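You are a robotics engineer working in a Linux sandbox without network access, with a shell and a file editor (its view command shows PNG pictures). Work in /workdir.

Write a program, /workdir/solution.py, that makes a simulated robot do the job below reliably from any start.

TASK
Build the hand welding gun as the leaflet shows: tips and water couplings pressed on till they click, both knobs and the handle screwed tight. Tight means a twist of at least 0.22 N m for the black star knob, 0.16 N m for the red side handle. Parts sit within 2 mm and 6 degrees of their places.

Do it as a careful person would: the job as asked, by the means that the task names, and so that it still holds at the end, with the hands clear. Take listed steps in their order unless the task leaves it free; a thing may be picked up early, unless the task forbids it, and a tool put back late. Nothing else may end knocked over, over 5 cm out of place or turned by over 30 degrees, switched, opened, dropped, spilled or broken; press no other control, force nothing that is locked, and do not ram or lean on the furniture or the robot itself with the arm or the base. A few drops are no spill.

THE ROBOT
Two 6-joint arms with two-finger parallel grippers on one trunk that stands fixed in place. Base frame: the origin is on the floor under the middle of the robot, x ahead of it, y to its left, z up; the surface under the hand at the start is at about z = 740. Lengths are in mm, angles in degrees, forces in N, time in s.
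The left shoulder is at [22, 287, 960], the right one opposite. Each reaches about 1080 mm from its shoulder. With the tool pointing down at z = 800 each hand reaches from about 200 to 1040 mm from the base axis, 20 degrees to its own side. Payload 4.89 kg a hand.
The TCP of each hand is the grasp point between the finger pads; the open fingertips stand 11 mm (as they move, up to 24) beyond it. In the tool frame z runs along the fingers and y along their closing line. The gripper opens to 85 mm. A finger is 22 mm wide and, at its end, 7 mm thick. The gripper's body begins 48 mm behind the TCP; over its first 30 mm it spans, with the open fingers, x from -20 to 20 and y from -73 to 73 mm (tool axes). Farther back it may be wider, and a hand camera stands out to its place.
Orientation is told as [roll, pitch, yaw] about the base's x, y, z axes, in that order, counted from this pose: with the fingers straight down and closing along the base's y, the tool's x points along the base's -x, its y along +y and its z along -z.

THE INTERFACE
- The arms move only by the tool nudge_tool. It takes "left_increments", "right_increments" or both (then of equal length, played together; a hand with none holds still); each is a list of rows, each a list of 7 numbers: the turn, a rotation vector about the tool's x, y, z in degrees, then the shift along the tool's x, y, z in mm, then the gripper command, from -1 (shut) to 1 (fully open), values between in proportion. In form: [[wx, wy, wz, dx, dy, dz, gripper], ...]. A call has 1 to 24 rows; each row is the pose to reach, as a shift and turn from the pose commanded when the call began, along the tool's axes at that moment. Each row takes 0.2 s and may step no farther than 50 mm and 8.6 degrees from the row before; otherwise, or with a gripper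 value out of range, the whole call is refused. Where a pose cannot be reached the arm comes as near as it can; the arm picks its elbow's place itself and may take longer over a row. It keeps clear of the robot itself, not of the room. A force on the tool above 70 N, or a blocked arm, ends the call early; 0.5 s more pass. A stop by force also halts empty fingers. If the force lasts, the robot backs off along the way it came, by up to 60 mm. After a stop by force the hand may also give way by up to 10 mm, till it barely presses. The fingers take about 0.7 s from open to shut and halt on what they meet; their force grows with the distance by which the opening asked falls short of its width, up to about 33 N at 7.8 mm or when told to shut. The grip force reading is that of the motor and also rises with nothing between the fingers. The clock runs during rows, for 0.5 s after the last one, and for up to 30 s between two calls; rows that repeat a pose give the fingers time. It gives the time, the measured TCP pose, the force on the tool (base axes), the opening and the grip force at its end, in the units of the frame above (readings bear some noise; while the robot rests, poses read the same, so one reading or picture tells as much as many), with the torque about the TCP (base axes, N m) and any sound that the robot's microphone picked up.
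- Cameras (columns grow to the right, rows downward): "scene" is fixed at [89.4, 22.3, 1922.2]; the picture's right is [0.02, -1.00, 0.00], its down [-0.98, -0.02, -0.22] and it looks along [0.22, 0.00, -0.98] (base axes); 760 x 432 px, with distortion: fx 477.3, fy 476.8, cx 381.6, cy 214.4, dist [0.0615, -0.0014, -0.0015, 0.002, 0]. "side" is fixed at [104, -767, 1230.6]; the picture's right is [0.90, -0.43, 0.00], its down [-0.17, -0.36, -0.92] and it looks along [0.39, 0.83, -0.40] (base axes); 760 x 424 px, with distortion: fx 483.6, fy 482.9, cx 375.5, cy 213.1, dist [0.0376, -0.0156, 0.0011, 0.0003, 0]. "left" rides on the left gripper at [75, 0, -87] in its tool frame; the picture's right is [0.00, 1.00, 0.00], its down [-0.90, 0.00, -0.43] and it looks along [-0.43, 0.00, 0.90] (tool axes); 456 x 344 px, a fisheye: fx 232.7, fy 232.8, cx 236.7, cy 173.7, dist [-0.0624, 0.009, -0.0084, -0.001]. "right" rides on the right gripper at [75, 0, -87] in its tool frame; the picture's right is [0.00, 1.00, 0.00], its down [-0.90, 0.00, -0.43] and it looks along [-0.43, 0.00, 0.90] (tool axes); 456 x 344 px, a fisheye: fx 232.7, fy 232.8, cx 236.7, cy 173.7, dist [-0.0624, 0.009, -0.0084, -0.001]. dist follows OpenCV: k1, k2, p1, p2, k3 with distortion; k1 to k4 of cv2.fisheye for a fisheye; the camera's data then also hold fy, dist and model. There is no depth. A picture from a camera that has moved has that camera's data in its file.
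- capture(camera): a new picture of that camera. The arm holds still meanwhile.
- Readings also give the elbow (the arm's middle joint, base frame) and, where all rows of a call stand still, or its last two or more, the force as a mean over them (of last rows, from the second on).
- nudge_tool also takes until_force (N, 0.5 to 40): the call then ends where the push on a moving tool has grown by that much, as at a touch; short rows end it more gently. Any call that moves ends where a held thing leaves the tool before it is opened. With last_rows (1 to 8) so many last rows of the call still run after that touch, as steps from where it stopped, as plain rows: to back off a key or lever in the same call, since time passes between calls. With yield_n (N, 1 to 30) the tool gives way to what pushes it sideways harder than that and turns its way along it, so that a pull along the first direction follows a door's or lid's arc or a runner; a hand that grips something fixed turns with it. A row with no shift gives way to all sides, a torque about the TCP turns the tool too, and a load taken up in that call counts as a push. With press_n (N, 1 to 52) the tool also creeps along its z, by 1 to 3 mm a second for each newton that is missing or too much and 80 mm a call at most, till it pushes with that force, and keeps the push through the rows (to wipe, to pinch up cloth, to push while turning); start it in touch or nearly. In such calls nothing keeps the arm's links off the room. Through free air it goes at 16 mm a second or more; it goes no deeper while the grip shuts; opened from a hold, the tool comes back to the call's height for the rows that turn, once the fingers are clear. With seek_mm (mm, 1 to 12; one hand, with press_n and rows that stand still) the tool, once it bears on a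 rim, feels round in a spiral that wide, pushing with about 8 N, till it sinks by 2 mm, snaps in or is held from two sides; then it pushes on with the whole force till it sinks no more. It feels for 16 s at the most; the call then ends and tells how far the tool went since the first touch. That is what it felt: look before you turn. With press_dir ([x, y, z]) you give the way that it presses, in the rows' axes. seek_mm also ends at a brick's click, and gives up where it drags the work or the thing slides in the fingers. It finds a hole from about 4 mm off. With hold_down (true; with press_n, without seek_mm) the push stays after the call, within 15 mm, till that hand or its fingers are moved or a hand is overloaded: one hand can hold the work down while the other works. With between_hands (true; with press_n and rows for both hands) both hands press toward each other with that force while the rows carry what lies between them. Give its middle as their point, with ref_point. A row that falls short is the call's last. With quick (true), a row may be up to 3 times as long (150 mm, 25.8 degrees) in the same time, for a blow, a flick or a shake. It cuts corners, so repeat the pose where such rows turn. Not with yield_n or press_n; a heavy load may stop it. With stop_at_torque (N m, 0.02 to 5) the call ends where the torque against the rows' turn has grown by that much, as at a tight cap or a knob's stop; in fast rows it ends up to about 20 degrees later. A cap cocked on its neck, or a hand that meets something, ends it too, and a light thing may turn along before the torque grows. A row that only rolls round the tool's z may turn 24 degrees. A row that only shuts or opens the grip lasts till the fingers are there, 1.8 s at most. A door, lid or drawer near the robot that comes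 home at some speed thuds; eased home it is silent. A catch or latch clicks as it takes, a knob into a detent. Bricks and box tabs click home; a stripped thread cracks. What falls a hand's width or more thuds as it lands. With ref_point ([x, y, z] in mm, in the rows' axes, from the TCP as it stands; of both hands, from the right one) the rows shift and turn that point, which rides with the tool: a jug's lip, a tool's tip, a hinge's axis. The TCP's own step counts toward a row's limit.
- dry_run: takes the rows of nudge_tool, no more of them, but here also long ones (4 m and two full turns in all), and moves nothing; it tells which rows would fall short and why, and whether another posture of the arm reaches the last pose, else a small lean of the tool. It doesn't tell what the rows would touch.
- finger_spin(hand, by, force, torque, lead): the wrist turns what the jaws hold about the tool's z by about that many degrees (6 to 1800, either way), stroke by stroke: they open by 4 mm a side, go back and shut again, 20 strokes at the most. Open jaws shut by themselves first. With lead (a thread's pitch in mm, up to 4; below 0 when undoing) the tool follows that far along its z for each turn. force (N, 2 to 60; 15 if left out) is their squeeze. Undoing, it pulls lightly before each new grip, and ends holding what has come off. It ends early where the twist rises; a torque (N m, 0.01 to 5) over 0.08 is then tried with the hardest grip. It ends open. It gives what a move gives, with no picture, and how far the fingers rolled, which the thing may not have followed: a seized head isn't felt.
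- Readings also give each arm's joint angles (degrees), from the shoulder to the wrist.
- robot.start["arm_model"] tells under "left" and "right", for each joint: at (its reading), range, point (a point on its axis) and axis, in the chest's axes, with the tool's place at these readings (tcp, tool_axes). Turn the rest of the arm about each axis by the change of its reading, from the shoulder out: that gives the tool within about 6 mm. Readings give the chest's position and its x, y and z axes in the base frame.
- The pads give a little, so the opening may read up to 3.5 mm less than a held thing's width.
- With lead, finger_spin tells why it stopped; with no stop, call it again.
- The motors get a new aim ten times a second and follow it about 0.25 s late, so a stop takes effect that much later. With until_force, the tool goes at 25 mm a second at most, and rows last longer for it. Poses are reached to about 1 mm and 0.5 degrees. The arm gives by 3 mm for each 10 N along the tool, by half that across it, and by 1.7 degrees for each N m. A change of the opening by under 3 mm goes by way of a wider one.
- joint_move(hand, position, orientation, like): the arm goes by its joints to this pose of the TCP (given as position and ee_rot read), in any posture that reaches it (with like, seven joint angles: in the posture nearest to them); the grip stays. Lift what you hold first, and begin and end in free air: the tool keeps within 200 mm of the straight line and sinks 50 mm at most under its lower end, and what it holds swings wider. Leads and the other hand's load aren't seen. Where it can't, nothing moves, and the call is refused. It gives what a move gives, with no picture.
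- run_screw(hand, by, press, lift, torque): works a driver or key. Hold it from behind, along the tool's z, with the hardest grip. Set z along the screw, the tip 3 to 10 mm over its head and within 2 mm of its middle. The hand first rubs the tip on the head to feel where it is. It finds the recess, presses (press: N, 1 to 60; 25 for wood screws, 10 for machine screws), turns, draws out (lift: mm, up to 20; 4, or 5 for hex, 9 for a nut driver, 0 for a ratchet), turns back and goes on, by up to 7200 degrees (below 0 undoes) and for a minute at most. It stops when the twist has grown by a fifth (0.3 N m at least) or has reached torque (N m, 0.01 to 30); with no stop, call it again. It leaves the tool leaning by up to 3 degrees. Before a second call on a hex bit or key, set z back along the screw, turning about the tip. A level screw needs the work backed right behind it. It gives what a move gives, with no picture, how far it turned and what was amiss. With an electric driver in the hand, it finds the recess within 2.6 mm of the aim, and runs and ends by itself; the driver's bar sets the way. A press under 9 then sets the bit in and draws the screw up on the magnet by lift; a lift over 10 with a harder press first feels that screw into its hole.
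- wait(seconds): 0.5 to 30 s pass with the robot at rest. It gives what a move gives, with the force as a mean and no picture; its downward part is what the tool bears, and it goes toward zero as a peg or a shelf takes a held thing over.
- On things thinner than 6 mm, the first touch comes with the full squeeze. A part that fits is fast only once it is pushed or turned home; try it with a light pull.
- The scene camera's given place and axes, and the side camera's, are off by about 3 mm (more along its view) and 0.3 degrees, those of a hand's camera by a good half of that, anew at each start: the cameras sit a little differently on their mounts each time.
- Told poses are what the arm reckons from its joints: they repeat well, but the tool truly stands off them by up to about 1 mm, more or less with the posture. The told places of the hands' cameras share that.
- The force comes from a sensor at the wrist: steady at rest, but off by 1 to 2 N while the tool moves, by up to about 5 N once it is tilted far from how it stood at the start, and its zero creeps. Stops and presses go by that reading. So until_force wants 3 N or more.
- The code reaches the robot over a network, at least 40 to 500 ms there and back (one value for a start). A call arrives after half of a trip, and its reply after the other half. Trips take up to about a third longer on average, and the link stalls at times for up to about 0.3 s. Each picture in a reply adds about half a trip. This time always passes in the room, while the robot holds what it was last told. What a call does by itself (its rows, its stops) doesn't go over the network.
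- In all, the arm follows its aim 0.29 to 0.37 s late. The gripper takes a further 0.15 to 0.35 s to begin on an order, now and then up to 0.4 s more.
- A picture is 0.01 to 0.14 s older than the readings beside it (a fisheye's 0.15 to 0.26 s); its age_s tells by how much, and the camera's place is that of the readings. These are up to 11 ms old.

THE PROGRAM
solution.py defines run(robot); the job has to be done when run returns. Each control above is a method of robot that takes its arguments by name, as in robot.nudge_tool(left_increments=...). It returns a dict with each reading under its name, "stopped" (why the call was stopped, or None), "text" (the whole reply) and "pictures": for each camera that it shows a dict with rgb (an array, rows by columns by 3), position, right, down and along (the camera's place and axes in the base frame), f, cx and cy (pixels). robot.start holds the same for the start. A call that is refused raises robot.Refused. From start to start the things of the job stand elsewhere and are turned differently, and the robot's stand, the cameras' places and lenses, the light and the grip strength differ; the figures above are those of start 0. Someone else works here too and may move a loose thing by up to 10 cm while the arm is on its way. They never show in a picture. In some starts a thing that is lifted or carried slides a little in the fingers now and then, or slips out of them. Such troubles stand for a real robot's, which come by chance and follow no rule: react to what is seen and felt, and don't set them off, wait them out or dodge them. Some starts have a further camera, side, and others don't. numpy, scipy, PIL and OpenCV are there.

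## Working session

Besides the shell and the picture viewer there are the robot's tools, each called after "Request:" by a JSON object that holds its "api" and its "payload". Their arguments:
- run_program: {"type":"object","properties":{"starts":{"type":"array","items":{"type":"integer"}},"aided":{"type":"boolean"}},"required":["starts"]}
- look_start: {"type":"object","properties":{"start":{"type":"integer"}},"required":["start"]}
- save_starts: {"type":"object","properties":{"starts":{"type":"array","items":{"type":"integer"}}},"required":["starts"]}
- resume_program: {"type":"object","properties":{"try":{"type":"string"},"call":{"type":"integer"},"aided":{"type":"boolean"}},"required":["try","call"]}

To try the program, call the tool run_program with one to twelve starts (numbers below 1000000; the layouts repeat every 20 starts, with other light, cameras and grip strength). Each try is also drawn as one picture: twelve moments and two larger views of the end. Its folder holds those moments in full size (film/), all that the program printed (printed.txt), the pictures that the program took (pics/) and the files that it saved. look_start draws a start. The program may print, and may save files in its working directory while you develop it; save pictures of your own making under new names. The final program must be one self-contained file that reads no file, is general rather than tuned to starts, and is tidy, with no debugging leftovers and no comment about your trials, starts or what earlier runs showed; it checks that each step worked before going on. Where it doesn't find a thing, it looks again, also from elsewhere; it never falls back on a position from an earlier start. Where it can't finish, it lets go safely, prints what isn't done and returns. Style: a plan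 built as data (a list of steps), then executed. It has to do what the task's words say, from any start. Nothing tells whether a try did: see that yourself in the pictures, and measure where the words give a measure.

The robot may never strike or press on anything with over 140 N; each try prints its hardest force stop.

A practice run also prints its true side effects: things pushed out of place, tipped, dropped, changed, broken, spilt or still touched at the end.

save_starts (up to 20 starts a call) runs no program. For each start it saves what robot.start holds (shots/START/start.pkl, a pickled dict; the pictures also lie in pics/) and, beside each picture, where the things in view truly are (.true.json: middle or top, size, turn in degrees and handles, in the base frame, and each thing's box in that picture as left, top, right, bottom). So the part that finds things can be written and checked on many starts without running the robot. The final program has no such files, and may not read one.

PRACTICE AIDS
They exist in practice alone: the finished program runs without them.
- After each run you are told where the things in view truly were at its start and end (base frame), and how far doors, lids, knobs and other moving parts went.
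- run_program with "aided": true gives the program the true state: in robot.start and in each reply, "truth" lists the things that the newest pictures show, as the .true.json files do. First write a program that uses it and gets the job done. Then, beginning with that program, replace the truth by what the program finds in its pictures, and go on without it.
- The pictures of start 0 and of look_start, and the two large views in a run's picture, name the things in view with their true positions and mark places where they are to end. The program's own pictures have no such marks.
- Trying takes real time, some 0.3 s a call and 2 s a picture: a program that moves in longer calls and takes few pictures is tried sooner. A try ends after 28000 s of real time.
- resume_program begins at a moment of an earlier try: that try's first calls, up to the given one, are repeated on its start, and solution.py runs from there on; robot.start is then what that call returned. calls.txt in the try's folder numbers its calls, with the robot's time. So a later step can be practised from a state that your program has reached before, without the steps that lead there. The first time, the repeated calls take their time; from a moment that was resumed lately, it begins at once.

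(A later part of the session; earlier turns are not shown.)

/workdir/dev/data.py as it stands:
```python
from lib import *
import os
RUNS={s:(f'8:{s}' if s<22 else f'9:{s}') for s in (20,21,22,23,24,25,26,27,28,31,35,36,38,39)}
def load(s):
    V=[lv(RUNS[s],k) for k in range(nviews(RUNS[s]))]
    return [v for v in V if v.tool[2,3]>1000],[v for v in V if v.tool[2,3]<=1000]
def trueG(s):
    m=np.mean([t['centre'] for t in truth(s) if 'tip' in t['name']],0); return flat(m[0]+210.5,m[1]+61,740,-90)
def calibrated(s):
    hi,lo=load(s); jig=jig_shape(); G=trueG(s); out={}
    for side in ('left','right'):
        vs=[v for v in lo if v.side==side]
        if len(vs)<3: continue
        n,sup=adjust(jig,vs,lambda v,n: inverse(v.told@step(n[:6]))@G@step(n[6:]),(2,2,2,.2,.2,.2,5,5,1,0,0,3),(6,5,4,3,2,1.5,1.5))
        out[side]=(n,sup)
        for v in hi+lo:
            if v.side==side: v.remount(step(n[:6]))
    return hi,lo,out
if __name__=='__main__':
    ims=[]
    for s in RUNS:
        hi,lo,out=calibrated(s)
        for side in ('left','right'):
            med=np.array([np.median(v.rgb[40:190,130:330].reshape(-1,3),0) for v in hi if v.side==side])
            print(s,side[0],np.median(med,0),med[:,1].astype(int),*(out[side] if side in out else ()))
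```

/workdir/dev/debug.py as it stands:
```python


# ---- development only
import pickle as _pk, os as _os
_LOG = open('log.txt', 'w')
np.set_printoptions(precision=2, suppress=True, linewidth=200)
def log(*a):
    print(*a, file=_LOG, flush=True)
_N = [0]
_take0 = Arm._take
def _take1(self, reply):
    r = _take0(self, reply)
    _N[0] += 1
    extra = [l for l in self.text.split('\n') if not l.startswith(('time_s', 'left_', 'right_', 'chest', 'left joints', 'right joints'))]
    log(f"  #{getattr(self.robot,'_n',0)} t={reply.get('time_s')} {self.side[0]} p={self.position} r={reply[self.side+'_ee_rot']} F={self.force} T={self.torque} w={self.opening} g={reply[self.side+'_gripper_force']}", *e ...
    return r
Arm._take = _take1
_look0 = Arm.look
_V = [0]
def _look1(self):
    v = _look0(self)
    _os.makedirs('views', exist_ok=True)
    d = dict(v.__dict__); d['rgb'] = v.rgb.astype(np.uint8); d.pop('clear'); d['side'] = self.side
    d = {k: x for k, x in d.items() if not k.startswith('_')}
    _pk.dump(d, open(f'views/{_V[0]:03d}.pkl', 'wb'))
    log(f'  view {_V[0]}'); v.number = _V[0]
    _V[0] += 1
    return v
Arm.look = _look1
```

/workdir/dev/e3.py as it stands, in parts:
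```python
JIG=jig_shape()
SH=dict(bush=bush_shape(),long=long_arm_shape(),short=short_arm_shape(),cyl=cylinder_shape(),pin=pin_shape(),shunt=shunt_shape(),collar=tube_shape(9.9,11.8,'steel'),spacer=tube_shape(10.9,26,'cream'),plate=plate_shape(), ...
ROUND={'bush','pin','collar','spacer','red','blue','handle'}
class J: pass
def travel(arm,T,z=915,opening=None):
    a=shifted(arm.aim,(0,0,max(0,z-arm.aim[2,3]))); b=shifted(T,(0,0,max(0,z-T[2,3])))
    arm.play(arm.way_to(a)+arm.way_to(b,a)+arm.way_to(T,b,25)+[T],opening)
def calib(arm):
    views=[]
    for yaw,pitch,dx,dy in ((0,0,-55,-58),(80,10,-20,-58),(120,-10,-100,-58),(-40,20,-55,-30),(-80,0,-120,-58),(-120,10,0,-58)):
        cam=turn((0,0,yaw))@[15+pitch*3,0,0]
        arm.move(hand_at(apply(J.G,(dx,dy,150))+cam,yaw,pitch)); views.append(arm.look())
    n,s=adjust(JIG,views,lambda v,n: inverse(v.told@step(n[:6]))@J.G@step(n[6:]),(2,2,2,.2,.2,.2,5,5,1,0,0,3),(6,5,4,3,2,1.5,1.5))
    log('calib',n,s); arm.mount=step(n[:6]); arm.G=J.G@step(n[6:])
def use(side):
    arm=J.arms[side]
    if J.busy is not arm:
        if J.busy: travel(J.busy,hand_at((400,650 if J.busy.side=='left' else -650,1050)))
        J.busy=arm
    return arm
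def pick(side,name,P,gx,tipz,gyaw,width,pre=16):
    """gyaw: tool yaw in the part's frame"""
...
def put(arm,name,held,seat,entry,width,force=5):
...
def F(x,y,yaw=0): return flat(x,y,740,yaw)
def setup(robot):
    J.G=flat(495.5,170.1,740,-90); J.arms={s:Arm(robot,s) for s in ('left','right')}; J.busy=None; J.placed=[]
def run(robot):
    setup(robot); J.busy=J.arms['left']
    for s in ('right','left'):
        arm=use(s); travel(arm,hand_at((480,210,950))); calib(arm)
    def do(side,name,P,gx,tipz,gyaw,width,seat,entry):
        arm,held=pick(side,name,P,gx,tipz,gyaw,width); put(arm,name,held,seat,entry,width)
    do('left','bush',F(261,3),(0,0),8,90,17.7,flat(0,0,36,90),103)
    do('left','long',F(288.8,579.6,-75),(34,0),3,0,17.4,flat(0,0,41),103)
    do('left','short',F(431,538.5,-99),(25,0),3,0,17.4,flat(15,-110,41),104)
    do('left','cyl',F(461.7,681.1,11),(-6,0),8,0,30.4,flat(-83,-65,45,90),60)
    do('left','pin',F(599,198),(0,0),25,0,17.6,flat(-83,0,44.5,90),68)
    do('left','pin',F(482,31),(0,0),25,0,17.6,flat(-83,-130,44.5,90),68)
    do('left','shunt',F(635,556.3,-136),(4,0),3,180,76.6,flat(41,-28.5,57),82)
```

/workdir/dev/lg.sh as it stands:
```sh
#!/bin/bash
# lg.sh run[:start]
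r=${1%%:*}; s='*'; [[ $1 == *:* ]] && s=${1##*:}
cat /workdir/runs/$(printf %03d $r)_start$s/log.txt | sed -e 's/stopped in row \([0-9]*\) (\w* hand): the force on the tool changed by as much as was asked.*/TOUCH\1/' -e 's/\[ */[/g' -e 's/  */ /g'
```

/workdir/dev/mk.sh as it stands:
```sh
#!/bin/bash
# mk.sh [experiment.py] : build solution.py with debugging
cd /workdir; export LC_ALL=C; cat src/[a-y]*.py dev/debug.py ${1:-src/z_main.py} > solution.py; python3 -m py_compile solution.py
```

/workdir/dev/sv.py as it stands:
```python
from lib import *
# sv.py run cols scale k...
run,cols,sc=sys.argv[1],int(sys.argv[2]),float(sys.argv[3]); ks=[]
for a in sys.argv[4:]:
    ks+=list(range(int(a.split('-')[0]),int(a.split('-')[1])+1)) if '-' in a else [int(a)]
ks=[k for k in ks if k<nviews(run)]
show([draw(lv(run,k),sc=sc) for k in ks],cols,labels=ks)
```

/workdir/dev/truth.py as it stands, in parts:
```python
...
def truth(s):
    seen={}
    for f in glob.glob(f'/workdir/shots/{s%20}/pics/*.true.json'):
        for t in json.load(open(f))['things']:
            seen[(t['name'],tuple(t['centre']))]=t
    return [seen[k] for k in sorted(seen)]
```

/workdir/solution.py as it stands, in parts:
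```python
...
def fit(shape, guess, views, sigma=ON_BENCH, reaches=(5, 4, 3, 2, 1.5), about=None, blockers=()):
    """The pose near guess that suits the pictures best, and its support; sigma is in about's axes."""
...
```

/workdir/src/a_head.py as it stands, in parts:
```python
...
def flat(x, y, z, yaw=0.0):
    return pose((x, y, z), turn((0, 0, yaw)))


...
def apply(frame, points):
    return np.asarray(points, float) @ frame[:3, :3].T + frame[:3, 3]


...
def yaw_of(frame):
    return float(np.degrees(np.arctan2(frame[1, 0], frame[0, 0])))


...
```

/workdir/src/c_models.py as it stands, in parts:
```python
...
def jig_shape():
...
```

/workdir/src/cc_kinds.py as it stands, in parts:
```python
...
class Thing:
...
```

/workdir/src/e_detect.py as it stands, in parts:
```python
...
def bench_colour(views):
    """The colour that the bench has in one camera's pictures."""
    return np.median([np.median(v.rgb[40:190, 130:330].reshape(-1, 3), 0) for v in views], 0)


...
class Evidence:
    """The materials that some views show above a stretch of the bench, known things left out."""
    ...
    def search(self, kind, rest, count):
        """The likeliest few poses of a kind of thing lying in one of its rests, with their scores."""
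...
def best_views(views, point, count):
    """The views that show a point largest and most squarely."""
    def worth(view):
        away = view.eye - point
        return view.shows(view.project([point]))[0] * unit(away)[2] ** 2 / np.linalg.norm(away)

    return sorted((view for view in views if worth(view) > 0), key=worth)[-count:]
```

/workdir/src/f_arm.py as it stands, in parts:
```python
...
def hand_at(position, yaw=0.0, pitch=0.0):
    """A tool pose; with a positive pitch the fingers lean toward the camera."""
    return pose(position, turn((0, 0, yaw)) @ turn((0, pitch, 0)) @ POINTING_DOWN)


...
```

View /workdir/start0/pics/000_scene.png

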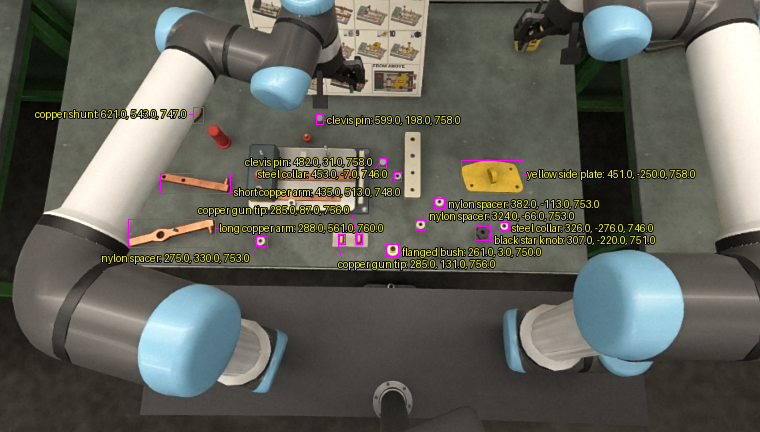

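View /workdir/start0/pics/000_side.png

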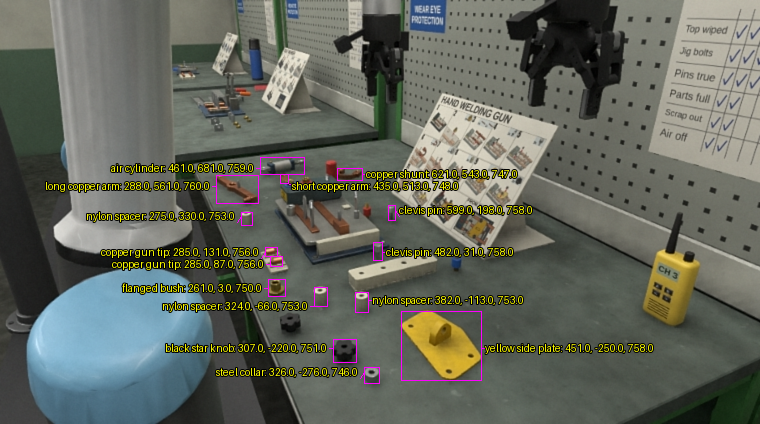

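```bash
cd /workdir/dev; cat > t5.py <<'E'
from data import *
s=20
hi,lo,out=calibrated(s)
bench={side:bench_colour([v for v in hi if v.side==side]) for side in ('left','right')}
G=trueG(s)
E=Evidence(hi,bench,(150,-650),(1150,950),[Thing(JIG,G)])
for kind in (KNOB,HANDLE,RED_COUPLING,BLUE_COUPLING,RACK,TRAY,TIP,PLATE,SHUNT,COLLAR,SPACER,PIN,BUSH,CYLINDER,LONG_ARM,SHORT_ARM):
    t0=time.time(); o=[]
    for P,sc in E.search(kind,0,kind.count+2):
        Q,sup=fit(kind.shape,P,best_views(hi,apply(P,kind.middle),4),(4,4,0,0,0,8 if kind.period or kind is TIP else 0),(3,2,1.5))
        o.append(f'{Q[:2,3]} {yaw_of(Q):.0f} {sc:.2f} {sup:.2f}')
    print(kind.name,f'{time.time()-t0:.1f}',' | '.join(o))
for t in truth(0): print(t['name'],t['centre'],t['yaw'])
E
python3 t5.py
```

```text
star knob 0.3 [ 254.36 -118.14] 19 0.78 0.58 | [ 307.87 -220.48] 40 0.75 0.66 | [956.62 172.05] -4 0.68 0.27 | [958.62 191.26] 47 0.65 0.29
side handle 0.2 [538.74 449.68] 0 0.78 0.69 | [547.36 460.42] 0 0.58 0.14
red coupling 0.3 [548.77 228.61] 0 0.75 0.65 | [697.68 104.73] 0 0.61 0.47 | [695.82 -27.32] 0 0.60 0.43
blue coupling 0.0 [604.64 -77.17] 0 0.70 0.72
rack 2.2 [481.77 -45.6 ] -0 0.81 0.77 | [481.76 -45.6 ] 180 0.75 0.77 | [ 988.96 -337.86] 90 0.67 0.20
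tray 1.0 [435.59 -52.22] 90 0.75 0.36 | [523.81 -52.42] 90 0.74 0.36 | [945.25 111.52] 72 0.73 0.24
tip 0.5 [560.62 -25.6 ] -91 0.78 0.40 | [568.37 -60.1 ] 178 0.78 0.39 | [403.44 -65.78] 83 0.78 0.34 | [393.95 -32.35] -4 0.78 0.35
side plate 0.6 [ 448.69 -252.76] 17 0.84 0.84 | [ 469.64 -243.77] -155 0.78 0.39 | [ 438.22 -293.18] -10 0.67 0.21
shunt 1.0 [633.08 555.9 ] -136 0.80 0.84 | [603.13 550.11] -22 0.65 0.37 | [618.85 546.09] 10 0.63 0.28
steel collar 0.2 [ 326.65 -277.54] 0 0.76 0.79 | [453.72  -7.42] 0 0.73 0.71 | [966.01 164.05] 0 0.70 0.29 | [945.93 167.62] 0 0.68 0.24
nylon spacer 0.1 [274.06 330.54] 0 0.88 0.67 | [523.31 693.  ] 0 0.81 0.57 | [ 383.38 -113.7 ] 0 0.80 0.68 | [324.52 -66.85] 0 0.80 0.71 | [395.98 668.18] 0 0.80 0.46
clevis pin 0.1 [598.87 196.68] 0 0.85 0.56 | [482.25  30.71] 0 0.82 0.56 | [952.64 169.94] 0 0.77 0.25 | [932.64 173.16] 0 0.76 0.27
flanged bush 0.1 [261.94   2.69] 0 0.87 0.61 | [ 830.13 -334.76] 0 0.66 0.26 | [901.2  107.36] 0 0.66 0.20
air cylinder 4.1 [459.5  680.97] 11 0.77 0.75 | [446.11 677.37] -167 0.71 0.42 | [957.3  109.01] -19 0.58 0.27
long arm 2.5 [286.41 580.04] -75 0.75 0.84 | [420.53 489.3 ] 81 0.71 0.53 | [428.56 538.18] -99 0.71 0.53
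short arm 2.1 [428.74 539.1 ] -99 0.75 0.86 | [417.58 470.98] 81 0.73 0.68 | [308.6  499.34] 105 0.71 0.56
air cylinder [461.0, 681.0, 759.0] -79.0
black star knob [307.0, -220.0, 751.0] -140.0
clevis pin [482.0, 31.0, 758.0] -167.0
clevis pin [599.0, 198.0, 758.0] -19.0
copper gun tip [285.0, 87.0, 756.0] -90.0
copper gun tip [285.0, 131.0, 756.0] -90.0
copper shunt [621.0, 543.0, 747.0] -136.0
flanged bush [261.0, 3.0, 750.0] -161.0
long copper arm [288.0, 561.0, 760.0] -75.0
nylon spacer [275.0, 330.0, 753.0] 104.0
nylon spacer [324.0, -66.0, 753.0] 175.0
nylon spacer [382.0, -113.0, 753.0] -148.0
short copper arm [435.0, 513.0, 748.0] -99.0
steel collar [326.0, -276.0, 746.0] 78.0
steel collar [453.0, -7.0, 746.0] -77.0
yellow side plate [451.0, -250.0, 758.0] 17.0
```

```bash
cd /workdir/dev; python3 - <<'E'
s=open('e3.py').read()
s=s[:s.index('def run(robot):')].replace("JIG=jig_shape()\n","JIG=jig_shape()\n")
s+='''
def run(robot):
    setup(robot); J.busy=J.arms['left']
    for s in ('right','left'):
        arm=use(s); travel(arm,hand_at((480,210,950))); calib(arm)
    def do(side,name,P,gx,tipz,gyaw,width,seat,entry):
        arm,held=pick(side,name,P,gx,tipz,gyaw,width); put(arm,name,held,seat,entry,width)
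    do('left','bush',F(261,3),(0,0),8,90,17.7,flat(0,0,36,90),103)
    do('left','long',F(286.4,580,-75),(34,0),3,0,17.4,flat(0,0,41),103)
    do('left','short',F(428.7,539,-99),(25,0),3,0,17.4,flat(15,-110,41),104)
    do('left','cyl',F(459.5,681,11),(-6,0),8,0,30.4,flat(-83,-65,45,90),60)
    do('left','pin',F(599,198),(0,0),25,0,17.6,flat(-83,0,44.5,90),68)
    do('left','pin',F(482,31),(0,0),25,0,17.6,flat(-83,-130,44.5,90),68)
    do('left','shunt',F(633,556,-136),(4,0),3,180,76.6,flat(41,-28.5,57),82)
    do('left','collar',F(453.5,-7),(0,0),3,90,19.8,flat(41,0,71,-90),82)
    do('left','spacer',F(274.5,330),(0,0),10,0,21.8,flat(0,0,57),103)
    do('left','spacer',F(324,-66),(0,0),10,0,21.8,flat(-35,-110,57),93)
    do('left','spacer',F(382,-113),(0,0),10,0,21.8,flat(15,-110,57),103)
    do('right','collar',F(326,-276),(0,0),3,0,19.8,flat(41,-57,71),82)
    do('right','plate',F(447.5,-251.5,16.6),(9,0),14,0,12,flat(0,-55,83),104)
    log('END')
'''
open('e6.py','w').write(s)
E
cd ..; dev/mk.sh dev/e6.py
```

```text
(no output)
```

Request:
{"api": "run_program", "payload": {"starts": [0], "aided": true}}

```text
start 0: the program ran to its end; ended at 454 s after 206 calls; force stops 0; side effects: none; picture: runs/010_start0/film.png
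truly, at the start (base frame, mm): flanged bush middle [261.0, 3.0, 750.0], turned -161.0 degrees; short copper arm middle [435.0, 513.0, 748.0], turned -99.0 degrees; long copper arm middle [288.0, 561.0, 760.0], turned -75.0 degrees; air cylinder middle [461.0, 681.0, 759.0], turned -79.0 degrees; clevis pin middle [482.0, 31.0, 758.0], turned -167.0 degrees; clevis pin middle [599.0, 198.0, 758.0], turned -19.0 degrees; copper shunt middle [621.0, 543.0, 747.0], turned -136.0 degrees; steel collar middle [326.0, -276.0, 746.0], turned 78.0 degrees; steel collar middle [453.0, -7.0, 746.0], turned -77.0 degrees; nylon spacer middle [275.0, 330.0, 753.0], turned 104.0 degrees; nylon spacer middle [382.0, -113.0, 753.0], turned -148.0 degrees; nylon spacer middle [324.0, -66.0, 753.0], turned 175.0 degrees; yellow side plate middle [451.0, -250.0, 758.0], turned 17.0 degrees; copper gun tip middle [285.0, 131.0, 756.0], turned -90.0 degrees; copper gun tip middle [285.0, 87.0, 756.0], turned -90.0 degrees; black star knob middle [307.0, -220.0, 751.0], turned -140.0 degrees
truly, at the end (base frame, mm): flanged bush middle [495.0, 170.0, 786.0], turned -167.0 degrees; short copper arm middle [394.0, 130.0, 790.0], turned -90.0 degrees; long copper arm middle [490.0, 152.0, 802.0], turned -88.0 degrees; air cylinder middle [317.0, 209.0, 779.0], turned -70.0 degrees; clevis pin middle [482.0, 31.0, 758.0], turned -167.0 degrees; clevis pin middle [657.0, 258.0, 749.0], turned -89.0 degrees; copper shunt middle [467.0, 111.0, 805.0], turned -90.0 degrees; steel collar middle [438.0, 129.0, 818.0], turned -12.0 degrees; steel collar middle [496.0, 129.0, 818.0], turned 104.0 degrees; nylon spacer middle [275.0, 330.0, 753.0], turned 104.0 degrees; nylon spacer middle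 [385.0, 155.0, 811.0], turned 122.0 degrees; nylon spacer middle [385.0, 205.0, 811.0], turned 85.0 degrees; yellow side plate middle [454.0, -213.0, 758.0], turned 8.0 degrees; copper gun tip middle [285.0, 131.0, 756.0], turned -90.0 degrees; copper gun tip middle [285.0, 87.0, 756.0], turned -90.0 degrees; black star knob middle [307.0, -220.0, 751.0], turned -140.0 degrees
```

```bash
cd /workdir; dev/lg.sh 10 | grep -v '^ view' | cut -c1-210 | sed -n '18,140p'
```

```text
 #25 t=55.4 l p=[520. 180.5 889.7] r=[0.1, 18.9, -33.6] F=[-0.3 -0.8 -0.3] T=[0.12 -0.01 -0.04] w=85.1 g=0.1
 #26 t=56.6 l p=[523. 177.1 889.8] r=[-0.1, 20.0, -39.9] F=[-0.3 -0.6 0.4] T=[0.05 -0.02 -0.01] w=85.1 g=0.0
 #28 t=59.7 l p=[439.7 275.2 890. ] r=[0.0, 0.1, -80.0] F=[0. -0.1 0.2] T=[0.02 -0.01 0. ] w=85.1 g=0.1
 #30 t=62.6 l p=[415.1 131.2 889.9] r=[0.0, 10.2, -119.7] F=[-0.1 0.8 0.1] T=[-0.1 0. -0.02] w=85.1 g=0.0
calib [0.26 1.82 -2.21 0.16 0.19 0.04 0.08 0.21 0.48 0. 0. -0.11] 0.8037531459410885
== pick bush
 #32 t=69.1 l p=[296.8 32.9 915. ] r=[0.0, 2.4, 41.1] F=[0.2 -0.3 -0.2] T=[0.06 0.04 -0.01] w=33.7 g=0.0
 #33 t=72.4 l p=[261.2 2.9 821.5] r=[-0.1, 0.0, 89.9] F=[0.1 -0.3 0.4] T=[0.06 0.01 0.01] w=33.7 g=0.1
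fit [262.1 3.01 740. ] 0.0 0.6634805898604657
 #35 t=74.1 l p=[262.1 2.8 811.9] r=[-0.1, 0.0, 89.9] F=[0.1 -0.7 0.4] T=[0.09 0.01 0.01] w=33.7 g=0.1
 #36 t=76.8 l p=[262. 2.8 772.4] r=[-0.1, 0.0, 89.9] F=[-0.2 -0.7 0.1] T=[0.1 -0.02 0.02] w=33.7 g=0.1
 #37 t=78.5 l p=[261.9 2.8 772.5] r=[-0.1, 0.0, 89.9] F=[-0.4 -0.4 0.5] T=[0.06 -0.04 0.01] w=17.8 g=32.1
held [-0.47 -0.95 32.5 ] [-0.1 -0. -0.1] 0.7110519692069058 nominal [0. 0. 32.21]
== put bush
 #39 t=82.8 l p=[494.9 170.1 884.1] r=[-0.1, 0.0, 89.9] F=[-0.2 -0.1 0.4] T=[0.01 -0.02 0.01] w=17.8 g=32.4
held now [-0.49 0.15 -0.05] [0. -1.48 -0. ] 0.6633561301288405
jig [0.05 0.13 0. ] -90.14266222379355 0.8407347363468064
 #41 t=88.3 l p=[494.9 170.2 808.5] r=[-0.1, 0.0, 89.9] F=[0.1 -0.4 0.9] T=[0.05 -0.01 0.01] w=17.8 g=32.7 TOUCH21
seat miss [0.2 0.65 -0.48]
 #42 t=89.8 l p=[494.9 170.2 808.6] r=[-0.1, 0.0, 89.9] F=[0. -0.5 0.8] T=[0.09 0.02 0. ] w=25.5 g=0.0
 #43 t=91.8 l p=[494.2 170.1 868.8] r=[-0.1, 0.0, 89.9] F=[0. -0.5 0.1] T=[0.07 0.01 -0.02] w=25.5 g=0.1
placed [0.13 -0.04 0. ] -0.11124057294314765 0.6376176336134088
== pick long
 #45 t=97.9 l p=[295.6 547.1 914.6] r=[0.0, -0.2, -75.0] F=[-0.2 -0.8 0.3] T=[0.13 -0.03 -0.02] w=33.7 g=0.2
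 #46 t=99.8 l p=[295.9 547.7 816.3] r=[0.0, 0.0, -74.9] F=[0.2 -0.8 1. ] T=[0.12 0.03 0. ] w=33.7 g=0.0
fit [288.61 579.47 740. ] -74.75768690115336 0.8968450165829776
 #48 t=101.7 l p=[298.1 546.4 806.8] r=[0.0, 0.1, -74.9] F=[-0.7 -0.4 1.1] T=[0.07 -0.1 0. ] w=33.7 g=0.0
 #49 t=103.8 l p=[298.2 546.7 782.9] r=[0.0, 0.0, -74.9] F=[-0.4 0.1 0.1] T=[-0.01 -0.04 0. ] w=33.7 g=0.0 left hand out of reach, approached as far as the arm can: row 6 (row 6: the arm would meet the robot's 
 #50 t=105.5 l p=[298. 546.7 782.9] r=[0.0, 0.0, -74.9] F=[-0.3 -0.1 1. ] T=[-0.01 -0.07 0.01] w=8.1 g=33.0
held [33.84 0.59 42.9 ] [0. 0. -0.5] 0.7789814963410846 nominal [34. 0. 27.22]
== put long
 #52 t=110.5 l p=[495.3 136.5 893.5] r=[0.0, 0.1, -90.3] F=[1.2 0.3 -2.3] T=[0.19 -0.14 -0.04] w=8.1 g=33.3
held now [0.78 -1.05 -4.43] [0. 3.16 0. ] 0.1868213191676572
jig [0.39 0.21 0. ] -90.24396550659378 0.755171342871599
 #54 t=114.9 l p=[494.8 136. 841. ] r=[-0.1, -0.1, -90.8] F=[0.3 -0.9 -4. ] T=[0.06 -0.05 -0.01] w=8.1 g=32.8 TOUCH16
seat miss [0.04 -0.19 16.62]
 #56 t=126.7 l p=[498.6 134.1 826.6] r=[-0.2, 0.6, -92.5] F=[-0.1 -0.2 -4.1] T=[0.01 -0.04 -0.02] w=8.1 g=33.2 the left tool went since the first touch: [3.7, -1.7, -14.0] stopped in row 4 (left hand): it sank 
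after seek [3.84 -2.09 2.22]
 #57 t=128.0 l p=[498.7 134.1 826.8] r=[-0.2, 0.6, -92.5] F=[0.1 -0.3 -4.5] T=[0.05 -0.01 -0.02] w=8.1 g=32.7 TOUCH3
seat miss [3.94 -2.09 2.42]
 #58 t=129.5 l p=[498.9 134.1 826.6] r=[-0.2, 0.6, -92.5] F=[-0.8 0. 0.6] T=[0.01 -0.11 -0.01] w=25.5 g=0.1
 #59 t=131.6 l p=[498.6 134.2 886.6] r=[-0.2, 0.6, -92.5] F=[-0.1 -0.5 -0.3] T=[0.09 -0.01 -0.01] w=25.5 g=0.0
placed [-1.06 -0.14 0. ] -88.53813374980885 0.23357235856756578
== pick short
 #61 t=136.1 l p=[424.3 514. 817.2] r=[0.1, 0.2, -98.7] F=[0.1 -0.2 0.7] T=[0.04 0.03 0.02] w=33.7 g=0.2
fit [431.06 538.09 740. ] -99.37258029878768 0.8707885380987344
 #63 t=137.8 l p=[427.4 513.3 807.3] r=[-0.1, 0.2, -99.7] F=[-0.3 -0.2 0.9] T=[0.02 -0.04 0.01] w=33.7 g=0.0
 #64 t=140.7 l p=[427. 513.5 767.3] r=[0.0, 0.2, -99.7] F=[-0.6 -0.6 0.7] T=[0.1 -0.09 0.01] w=33.7 g=0.0
 #65 t=142.2 l p=[426.9 513.5 767.3] r=[0.0, 0.2, -99.2] F=[-0.4 -0.2 0.3] T=[0.17 -0.06 0.04] w=18.1 g=32.8
held [24.56 1.13 27.39] [-0. -0.2 0.15] 0.6472316989184642 nominal [25. 0. 27.22]
== put short
 #67 t=147.3 l p=[384.5 130.3 881. ] r=[-0.1, 0.2, -90.1] F=[0.1 -0.1 -3.4] T=[0.04 0.03 0. ] w=18.1 g=33.5
held now [0.98 0.3 -2.13] [-0. 0.78 -0. ] 0.7881352781406914
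jig [0.29 0.09 0. ] -90.10637905133555 0.7099362947448459
 #69 t=152.6 l p=[384.8 130.4 809. ] r=[-0.1, 0.2, -90.2] F=[-0.5 -0.2 -2.6] T=[0.05 -0.05 0. ] w=18.1 g=32.8 TOUCH20
seat miss [0.23 -0.18 0.22]
 #70 t=154.1 l p=[384.8 130.4 809.1] r=[-0.1, 0.2, -90.1] F=[0.1 -0.3 0.5] T=[0.04 0.02 0. ] w=25.5 g=0.1
 #71 t=156.2 l p=[384.6 130.4 869.1] r=[-0.1, 0.2, -90.1] F=[0.2 -0.6 -0.1] T=[0.09 0.03 -0.01] w=25.5 g=0.1
placed [0.35 -0.51 0. ] -90.37855470521555 0.7691497912497659
== pick cyl
 #73 t=161.7 l p=[454. 680. 820.6] r=[0.0, 0.0, 11.0] F=[-0.4 -0.4 0.2] T=[0.09 -0.05 -0.01] w=46.6 g=0.0
fit [462.28 683.66 740. ] 12.580113898697231 0.1440133010140876
 #75 t=163.4 l p=[456.3 682. 811.6] r=[0.1, 0.0, 12.5] F=[-0.3 -0.7 0.8] T=[0.09 -0.04 0.01] w=46.6 g=0.0
 #76 t=166.3 l p=[457. 682.4 771.6] r=[0.1, 0.0, 12.5] F=[-0.2 -0.5 0.2] T=[0.08 -0.03 0.01] w=46.6 g=0.0
 #77 t=168.0 l p=[457. 682.1 771.7] r=[0.1, 0.0, 12.6] F=[0. -1.3 1. ] T=[0.09 0.02 0.06] w=11.5 g=32.7
held [-6.07 0.09 31.7 ] [0.1 -0. 0.32] 0.136459757797119 nominal [-6. 0. 31.51]
== put cyl
 #79 t=173.3 l p=[424.7 253.1 840.5] r=[0.0, -0.2, 0.1] F=[-0.6 -0.9 -1. ] T=[0.14 -0.19 0.01] w=11.1 g=32.4
held now [1. 0.3 0.29] [0. 0.74 0. ] 0.12374898859738193
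jig [0.13 0.02 0. ] -90.05728422153659 0.7112985311347089
 #81 t=175.6 l p=[425.4 253. 828.6] r=[0.0, -0.2, 0.1] F=[-0.1 -0.3 -1.7] T=[0.05 -0.11 -0.01] w=11.1 g=32.6 TOUCH6
seat miss [0.59 0.02 11.42]
 #83 t=193.5 l p=[424.9 253.3 827.4] r=[0.2, 0.9, -0.3] F=[-1.1 -0.3 6.2] T=[0.03 0.25 -0.01] w=11.1 g=33.1 the left tool went since the first touch: [-0.6, 0.4, -0.5]
after seek [0.09 0.32 10.22]
 #84 t=194.7 l p=[424.9 253.5 827.6] r=[0.2, 0.7, 0.1] F=[-0.9 -1.1 1. ] T=[0.16 0.04 -0.02] w=11.1 g=33.1 TOUCH3
seat miss [0.09 0.52 10.42]
 #85 t=196.4 l p=[424.9 253.8 826.5] r=[0.3, 0.0, 0.1] F=[-0.1 -0.3 -1.3] T=[0.09 -0.11 0. ] w=38.5 g=0.0
 #86 t=198.6 l p=[424.7 253.7 887.1] r=[0.2, 0.2, 0.1] F=[-0.2 -0.3 0.2] T=[0.05 -0.02 -0.02] w=38.5 g=0.0
placed [-1.26 -1.02 0. ] -1.0800400740624474 0.22100001778042505
== pick pin
 #88 t=202.0 l p=[598.8 198.2 838.6] r=[-0.1, -0.1, 0.1] F=[-0.5 -0.7 0.3] T=[0.1 -0.07 0.01] w=33.3 g=0.0
fit [599.09 197.84 740. ] 0.0 0.5168511808499608
 #90 t=203.8 l p=[599.2 198.1 829.3] r=[-0.1, -0.1, 0.1] F=[0.1 -0.8 1.2] T=[0.12 0.02 0.01] w=33.7 g=0.1
 #91 t=206.7 l p=[599.1 198.2 789.6] r=[-0.1, -0.1, 0.1] F=[-0.3 -0.7 1.3] T=[0.12 -0.04 0. ] w=33.7 g=0.0
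 #92 t=208.4 l p=[599. 198.2 789.7] r=[-0.1, -0.1, 0.1] F=[-0.1 -0.1 1.3] T=[0.06 -0.01 0.01] w=18.1 g=33.0
held [-0.06 0.14 49.7 ] [-0.1 0.1 0.1] 0.4009277823734714 nominal [0. 0. 49.22]
== put pin
 #94 t=211.8 l p=[495.9 252.7 867. ] r=[-0.1, -0.1, 0.1] F=[0.5 -1. 0.6] T=[0.15 0.08 -0.01] w=18.1 g=32.5
held now [-0.73 -0.17 0.2 ] [0. -0.96 0. ] 0.5740749728518145
jig [-0.12 0.16 0. ] -90.09932210074233 0.7758311608642465
 #96 t=214.5 l p=[496.3 252.4 847.5] r=[-0.1, -0.1, 0.1] F=[-0.1 -0.4 1.5] T=[0.05 -0.08 0.01] w=18.1 g=33.0 TOUCH7
seat miss [0.57 -0.57 12.82]
 #98 t=229.7 l p=[501.1 254.2 825. ] r=[0.0, -0.3, 0.1] F=[0.2 -0.4 1.8] T=[0.07 0.04 -0.01] w=17.8 g=32.4 the left tool went since the first touch: [4.9, 1.5, -22.5] stopped in row 4 (left hand): it sank and b
after seek [5.37 1.23 -9.68]
 #99 t=231.1 l p=[501.1 254.2 825. ] r=[0.0, -0.3, 0.1] F=[0.1 -0.1 0.8] T=[0.02 0.02 -0.01] w=25.5 g=0.2
 #100 t=233.2 l p=[501.2 254.1 884.9] r=[0.0, -0.3, 0.1] F=[0.1 -0.3 -0.2] T=[0.06 0.02 -0.01] w=25.5 g=0.0
placed [-0.62 0.71 0. ] -0.11124057294314765 0.40885168891164514
== pick pin
 #102 t=237.1 l p=[481.9 31.1 838.3] r=[-0.1, 0.2, 0.1] F=[-0.2 -0.1 0.3] T=[0.03 -0.03 0.01] w=33.7 g=0.1
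fit [482.81 31.31 740. ] 0.0 0.4189851504567383
 #104 t=238.8 l p=[483.3 31.3 829.4] r=[-0.1, 0.2, 0.1] F=[-0.4 0.1 1.4] T=[-0.01 -0.05 0.01] w=33.7 g=0.1
 #105 t=240.4 l p=[483.1 30.9 819.9] r=[0.0, 0.2, 0.2] F=[-0.6 -0.1 1.6] T=[0.03 -0.07 0.01] w=33.7 g=0.1 TOUCH4
 #106 t=242.1 l p=[483. 31.3 819.6] r=[-0.1, 0.2, 0.1] F=[-0.1 -0.1 0.8] T=[0.02 0. 0. ] w=0.0 g=26.9
held [-0.17 0.05 79.6 ] [-0.1 -0.2 0.1] 0.44425397569648306 nominal [0. 0. 49.22]
== put pin
 #108 t=246.1 l p=[367. 254.2 896.1] r=[0.0, 0.0, -0.4] F=[-0.3 -0.5 1.3] T=[0.07 -0.04 0.02] w=0.0 g=26.5
held now [1.57 0.13 -0.53] [-0. 1.66 0. ] 0.14087998038969424
jig [-0.27 -0.27 0. ] -90.10613659412721 0.7276843577646718
 #110 t=249.4 l p=[365.5 253.6 862.4] r=[0.0, 0.0, 0.1] F=[-0.2 -0.6 0.7] T=[0.09 -0.02 0.01] w=0.0 g=27.0
seat miss [-0.48 0.24 -2.18]
 #111 t=251.1 l p=[365.5 253.6 862.5] r=[0.0, 0.0, 0.1] F=[0.2 -0.4 0.9] T=[0.07 0.03 0.01] w=25.9 g=0.2
 #112 t=253.2 l p=[365.4 253.6 922.3] r=[0.0, 0.0, 0.1] F=[0. -0.4 0.2] T=[0.06 0. -0.02] w=25.9 g=0.1
placed [-1.67 -0. 0. ] -0.11124057294314765 0.2764982165477857
== pick shunt
 #114 t=258.9 l p=[629.4 552.9 802.6] r=[-0.2, 0.3, 43.9] F=[-0.2 -0.1 0.9] T=[0.01 -0.03 0.01] w=85.1 g=0.0
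fit [635.04 555.97 740. ] -136.58307981732557 0.7212930832849428
 #116 t=260.5 l p=[631.9 553.1 795.7] r=[0.0, 0.0, 43.5] F=[-0.9 -0.8 0.9] T=[0.11 -0.12 0. ] w=85.1 g=0.1
 #117 t=263.2 l p=[631.6 552.9 756.5] r=[0.0, 0.0, 43.5] F=[-0.1 -0.7 1.1] T=[0.11 -0.01 0.01] w=85.1 g=0.1
 #118 t=265.6 l p=[631.6 552.8 756.6] r=[0.1, 0.0, 43.5] F=[-0.1 -0.9 0.4] T=[0.12 -0.04 0.01] w=77.0 g=32.5
held [-4.69 -0.51 16.6 ] [0.1 -0. 0.14] 0.6692937610848503 nominal [-4. 0. 17.17]
== put shunt
 #120 t=271.3 l p=[466.9 124.3 847.2] r=[0.3, 0.0, 90.0] F=[-0.3 -0.5 0.4] T=[0.09 -0.04 0.01] w=77.0 g=32.0
held now [1.19 -0.54 -0.04] [0. 0.4 0. ] 0.6024804252953689
```

View /workdir/runs/010_start0/film.png

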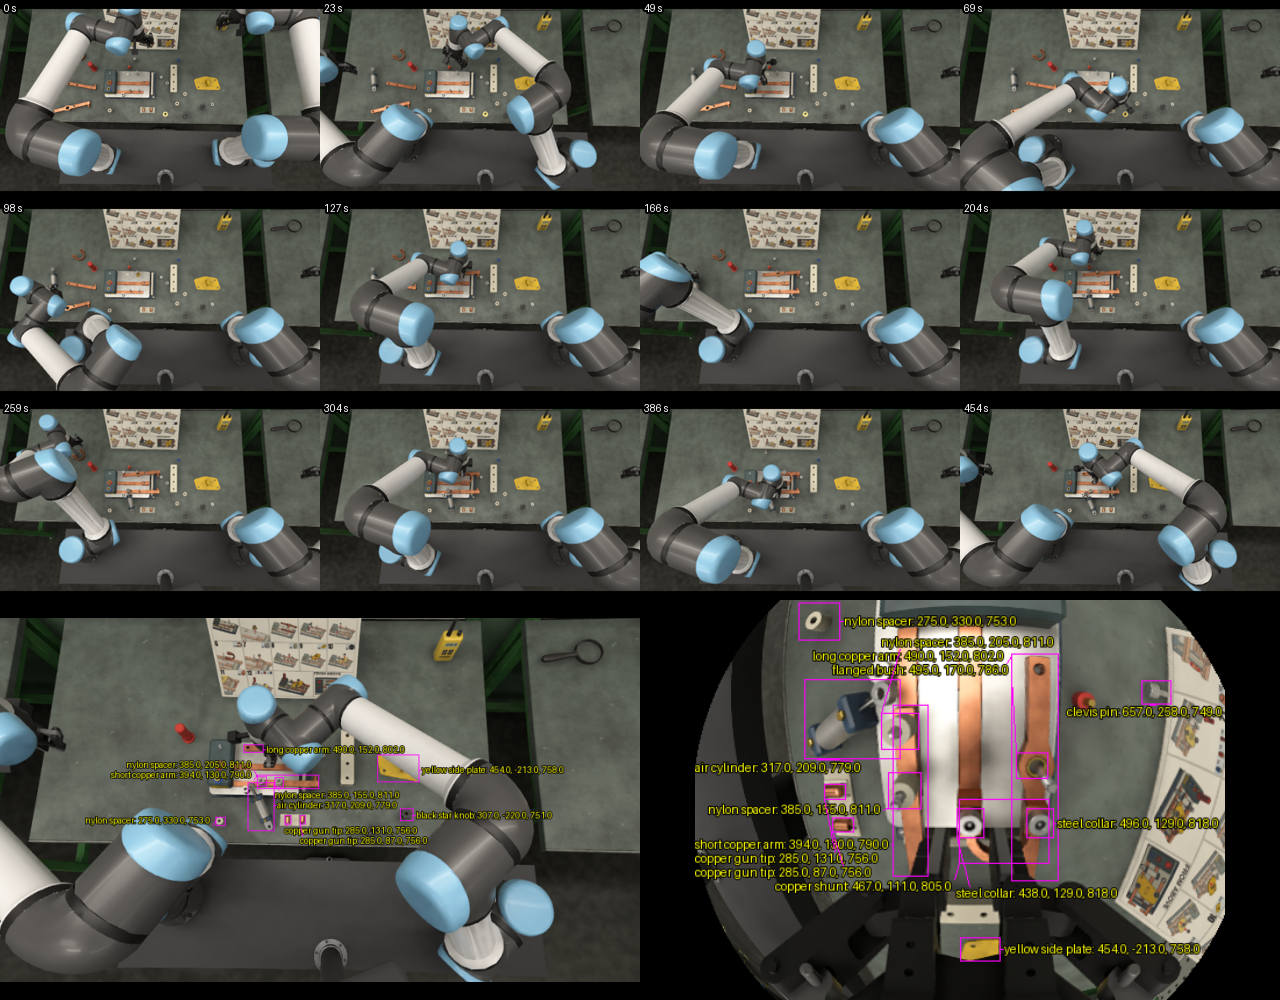

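```bash
cd /workdir; dev/lg.sh 10 | cut -c1-170 | grep -A7 -E '== pick (cyl|plate)' | grep view; dev/lg.sh 10 | grep -v '^ view' | cut -c1-190 | sed -n '141,300p' | grep -E '==|miss|seek|held |placed|TOUCH|reach|fit'; dev/lg.sh 10 | tail -22 | cut -c1-200
```

```text
 view 25
 view 26
 view 66
 view 67
 #122 t=273.6 l p=[468.3 124.6 835.4] r=[0.3, 0.0, 90.0] F=[0.3 -0.6 -0.4] T=[0.07 -0.1 0. ] w=77.0 g=32.3 TOUCH5
seat miss [1.64 0.22 21.32]
after seek [-0.06 1.02 0.72]
placed [0.58 0.5 0. ] -90.92310587454354 0.644924436529208
== pick collar
fit [453.98 -6.51 740. ] 0.0 0.7012607215294926
held [-0.73 -0.84 27.81] [-0.4 0. 0.1] 0.5478762784873646 nominal [0. 0. 27.15]
== put collar
held now [-0.1 1.93 0.08] [-0. 0.51 0. ] 0.7468486754378585
 #137 t=306.6 l p=[495.9 129.5 839.8] r=[-0.1, 0.0, -90.1] F=[-1. -0.8 1. ] T=[0.12 0. 0.01] w=19.2 g=32.7 TOUCH7
seat miss [-0.77 -0.25 0.52]
placed [1.27 -0.21 0. ] 179.88875942705687 0.7824755200236622
== pick spacer
 #141 t=315.1 l p=[274.8 330.5 841.7] r=[-0.2, 0.3, 0.0] F=[-0.3 -0.2 0.7] T=[0.03 -0.03 0.01] w=37.7 g=0.0 left hand out of reach, approached as far as the arm can: row 18 (row 18: the arm 
fit [276.08 329.94 740. ] 0.0 0.74037740767078
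 #143 t=316.5 l p=[274.7 330.6 840.9] r=[-0.2, 0.3, 0.0] F=[-0.1 -0.7 0.8] T=[0.11 -0.02 0.01] w=37.7 g=0.0 left hand out of reach, approached as far as the arm can: row 1 (row 1: the arm wo
 #144 t=317.6 l p=[274.7 330.6 841. ] r=[-0.2, 0.3, 0.0] F=[-0.2 -0.7 0.7] T=[0.09 -0.03 0. ] w=37.7 g=0.1 left hand out of reach, approached as far as the arm can: row 1 (row 1: the arm wou
held [-1.89 -0.38 100.99] [-0.2 -0.3 0. ] 0.7019177383966908 nominal [0. 0. 34.06]
== put spacer
held now [-1. -2.56 1.42] [-0. -1.33 0. ] 0.37344246506623213
seat miss [-0.35 -0.48 -1.48]
placed [0.72 -0.24 0. ] -90.11124057294313 0.35148414312460485
== pick spacer
fit [324.24 -65.46 740. ] 0.0 0.7481213250303708
held [-0.24 -0.27 34.2 ] [-0.1 -0. -0.1] 0.5370057634190053 nominal [0. 0. 34.06]
== put spacer
held now [0.65 1.15 -0.06] [0. -0.71 0. ] 0.820750091676838
 #161 t=351.7 l p=[385.2 204.5 861.6] r=[-0.4, -0.3, -90.2] F=[-0.5 -1.1 -0.2] T=[0.13 0. -0.01] w=21.8 g=32.9 TOUCH6
seat miss [-0.91 -0.97 29.92]
after seek [-1.81 -1.37 0.72]
placed [0.15 -0.01 0. ] -90.11124057294313 0.8645016455012566
== pick spacer
fit [382.99 -112.67 740. ] 0.0 0.7810398412694715
held [-0.74 0.5 34. ] [-0.2 -0. -0.1] 0.5656647307247226 nominal [0. 0. 34.06]
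== put spacer
held now [0.61 0.61 0.64] [0. -0.63 0. ] 0.7594513297064793
 #175 t=380.4 l p=[385. 155.8 877.5] r=[-0.1, 0.1, -90.0] F=[-0.2 -1.3 0.2] T=[0.15 -0.03 0. ] w=21.8 g=32.8 TOUCH4
seat miss [-0.31 -0.18 46.02]
after seek [-0.41 -1.08 0.52]
placed [-0.07 0.16 0. ] -90.11124057294313 0.8573947636293944
== pick collar
fit [325. -275.28 740. ] 0.0 0.6293337825767714
held [0.98 0.03 27.2 ] [0.1 0.1 -0.2] 0.5212858313168396 nominal [0. 0. 27.15]
== put collar
held now [-2.29 -0.59 0.44] [-0. 0.21 0. ] 0.7005048409360896
 #190 t=414.1 r p=[438.6 129.2 839.2] r=[0.0, -0.1, -90.2] F=[0.2 0.5 0.6] T=[0. 0.01 0.02] w=19.6 g=32.8 TOUCH7
seat miss [0.95 1.03 0.99]
placed [-0.06 -0.51 0. ] -89.9119112540417 0.7757596084762857
== pick plate
fit [447.03 -251.39 740. ] 16.674514683913866 0.8826619297393333
held [9.09 0.59 38.5 ] [0. 0. -0.13] 0.8794583576475759 nominal [9. 0. 38.3]
== put plate
 #200 t=433.0 r p=[449.2 -99.4 930. ] r=[-0.3, 0.0, -22.3] F=[0. 0.2 -0.6] T=[-0.03 0.03 0. ] w=0.0 g=26.6 heard: thud stopped in row 12 (right hand): the held thing left the tool; the comma
held now [-1.09 0.44 0.87] [0. -1.62 0. ] 0.08527686440165516
seat miss [-0.27 0.29 -2.01]
placed [1.17 0.21 0. ] -91.22088875347266 0.343711067715124
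 #194 t=423.6 r p=[455.9 -248.7 827.1] r=[0.0, 0.0, 16.6] F=[-0.2 0.1 0.1] T=[-0.03 -0.01 0.02] w=27.8 g=0.0
 view 66
fit [447.03 -251.39 740. ] 16.674514683913866 0.8826619297393333
 #196 t=425.2 r p=[456.1 -248.7 818.3] r=[0.0, 0.0, 16.6] F=[0.1 0.1 0.1] T=[-0.02 0.04 0.02] w=27.8 g=0.0
 #197 t=428.1 r p=[456. -248.3 778.5] r=[0.0, 0.0, 16.6] F=[0. 0.1 0.1] T=[-0.02 0.01 0.02] w=27.8 g=0.1
 #198 t=429.6 r p=[456. -248.3 778.5] r=[0.0, 0.0, 16.6] F=[-0.5 -0.2 -0.1] T=[0.05 -0.02 0.04] w=11.8 g=32.9
 view 67
held [9.09 0.59 38.5 ] [0. 0. -0.13] 0.8794583576475759 nominal [9. 0. 38.3]
== put plate
 #200 t=433.0 r p=[449.2 -99.4 930. ] r=[-0.3, 0.0, -22.3] F=[0. 0.2 -0.6] T=[-0.03 0.03 0. ] w=0.0 g=26.6 heard: thud stopped in row 12 (right hand): the held thing left the tool; the commanded pose 
 view 68
held now [-1.09 0.44 0.87] [0. -1.62 0. ] 0.08527686440165516
jig [-0.41 -1.67 0. ] -89.87273263859106 0.8203882924655722
 #202 t=439.1 r p=[445.5 -8.3 905.5] r=[-0.1, -0.1, -46.0] F=[0. -0.3 -0.2] T=[0.03 0. 0.03] w=0.0 g=26.3
 #203 t=444.8 r p=[442.4 84.4 880.3] r=[-0.3, 0.0, -69.9] F=[0. 0.2 -0.2] T=[-0.04 0.01 0.01] w=0.0 g=26.5
 #204 t=449.8 r p=[438.8 161.3 859.5] r=[-0.2, 0.1, -90.0] F=[-0.1 -0.1 -0.1] T=[0.02 -0.02 0.02] w=0.0 g=26.4
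seat miss [-0.27 0.29 -2.01]
 #205 t=451.3 r p=[438.8 161.3 859.6] r=[-0.2, 0.1, -90.0] F=[0.2 -0.4 -0.3] T=[0.06 0.02 0.02] w=20.0 g=0.1
 #206 t=453.4 r p=[439. 161. 919.8] r=[-0.2, 0.2, -90.0] F=[-0.1 0.1 -0.3] T=[-0.02 0.01 0.01] w=20.0 g=0.0
 view 69
placed [1.17 0.21 0. ] -91.22088875347266 0.343711067715124
END
```

```bash
cd /workdir/dev; python3 sv.py 10 3 1 25 26 27 66 67 68; cd ..; dev/lg.sh 10 | grep '#200 '; cat runs/010_start0/calls.txt | sed -n '198,202p' | cut -c1-300
```

```text
 #200 t=433.0 r p=[449.2 -99.4 930. ] r=[-0.3, 0.0, -22.3] F=[0. 0.2 -0.6] T=[-0.03 0.03 0. ] w=0.0 g=26.6 heard: thud stopped in row 12 (right hand): the held thing left the tool; the commanded pose is now the measured one
198 429.9 s capture
199 433.0 s nudge_tool
200 433.2 s capture
201 439.1 s nudge_tool
202 444.8 s nudge_tool
```

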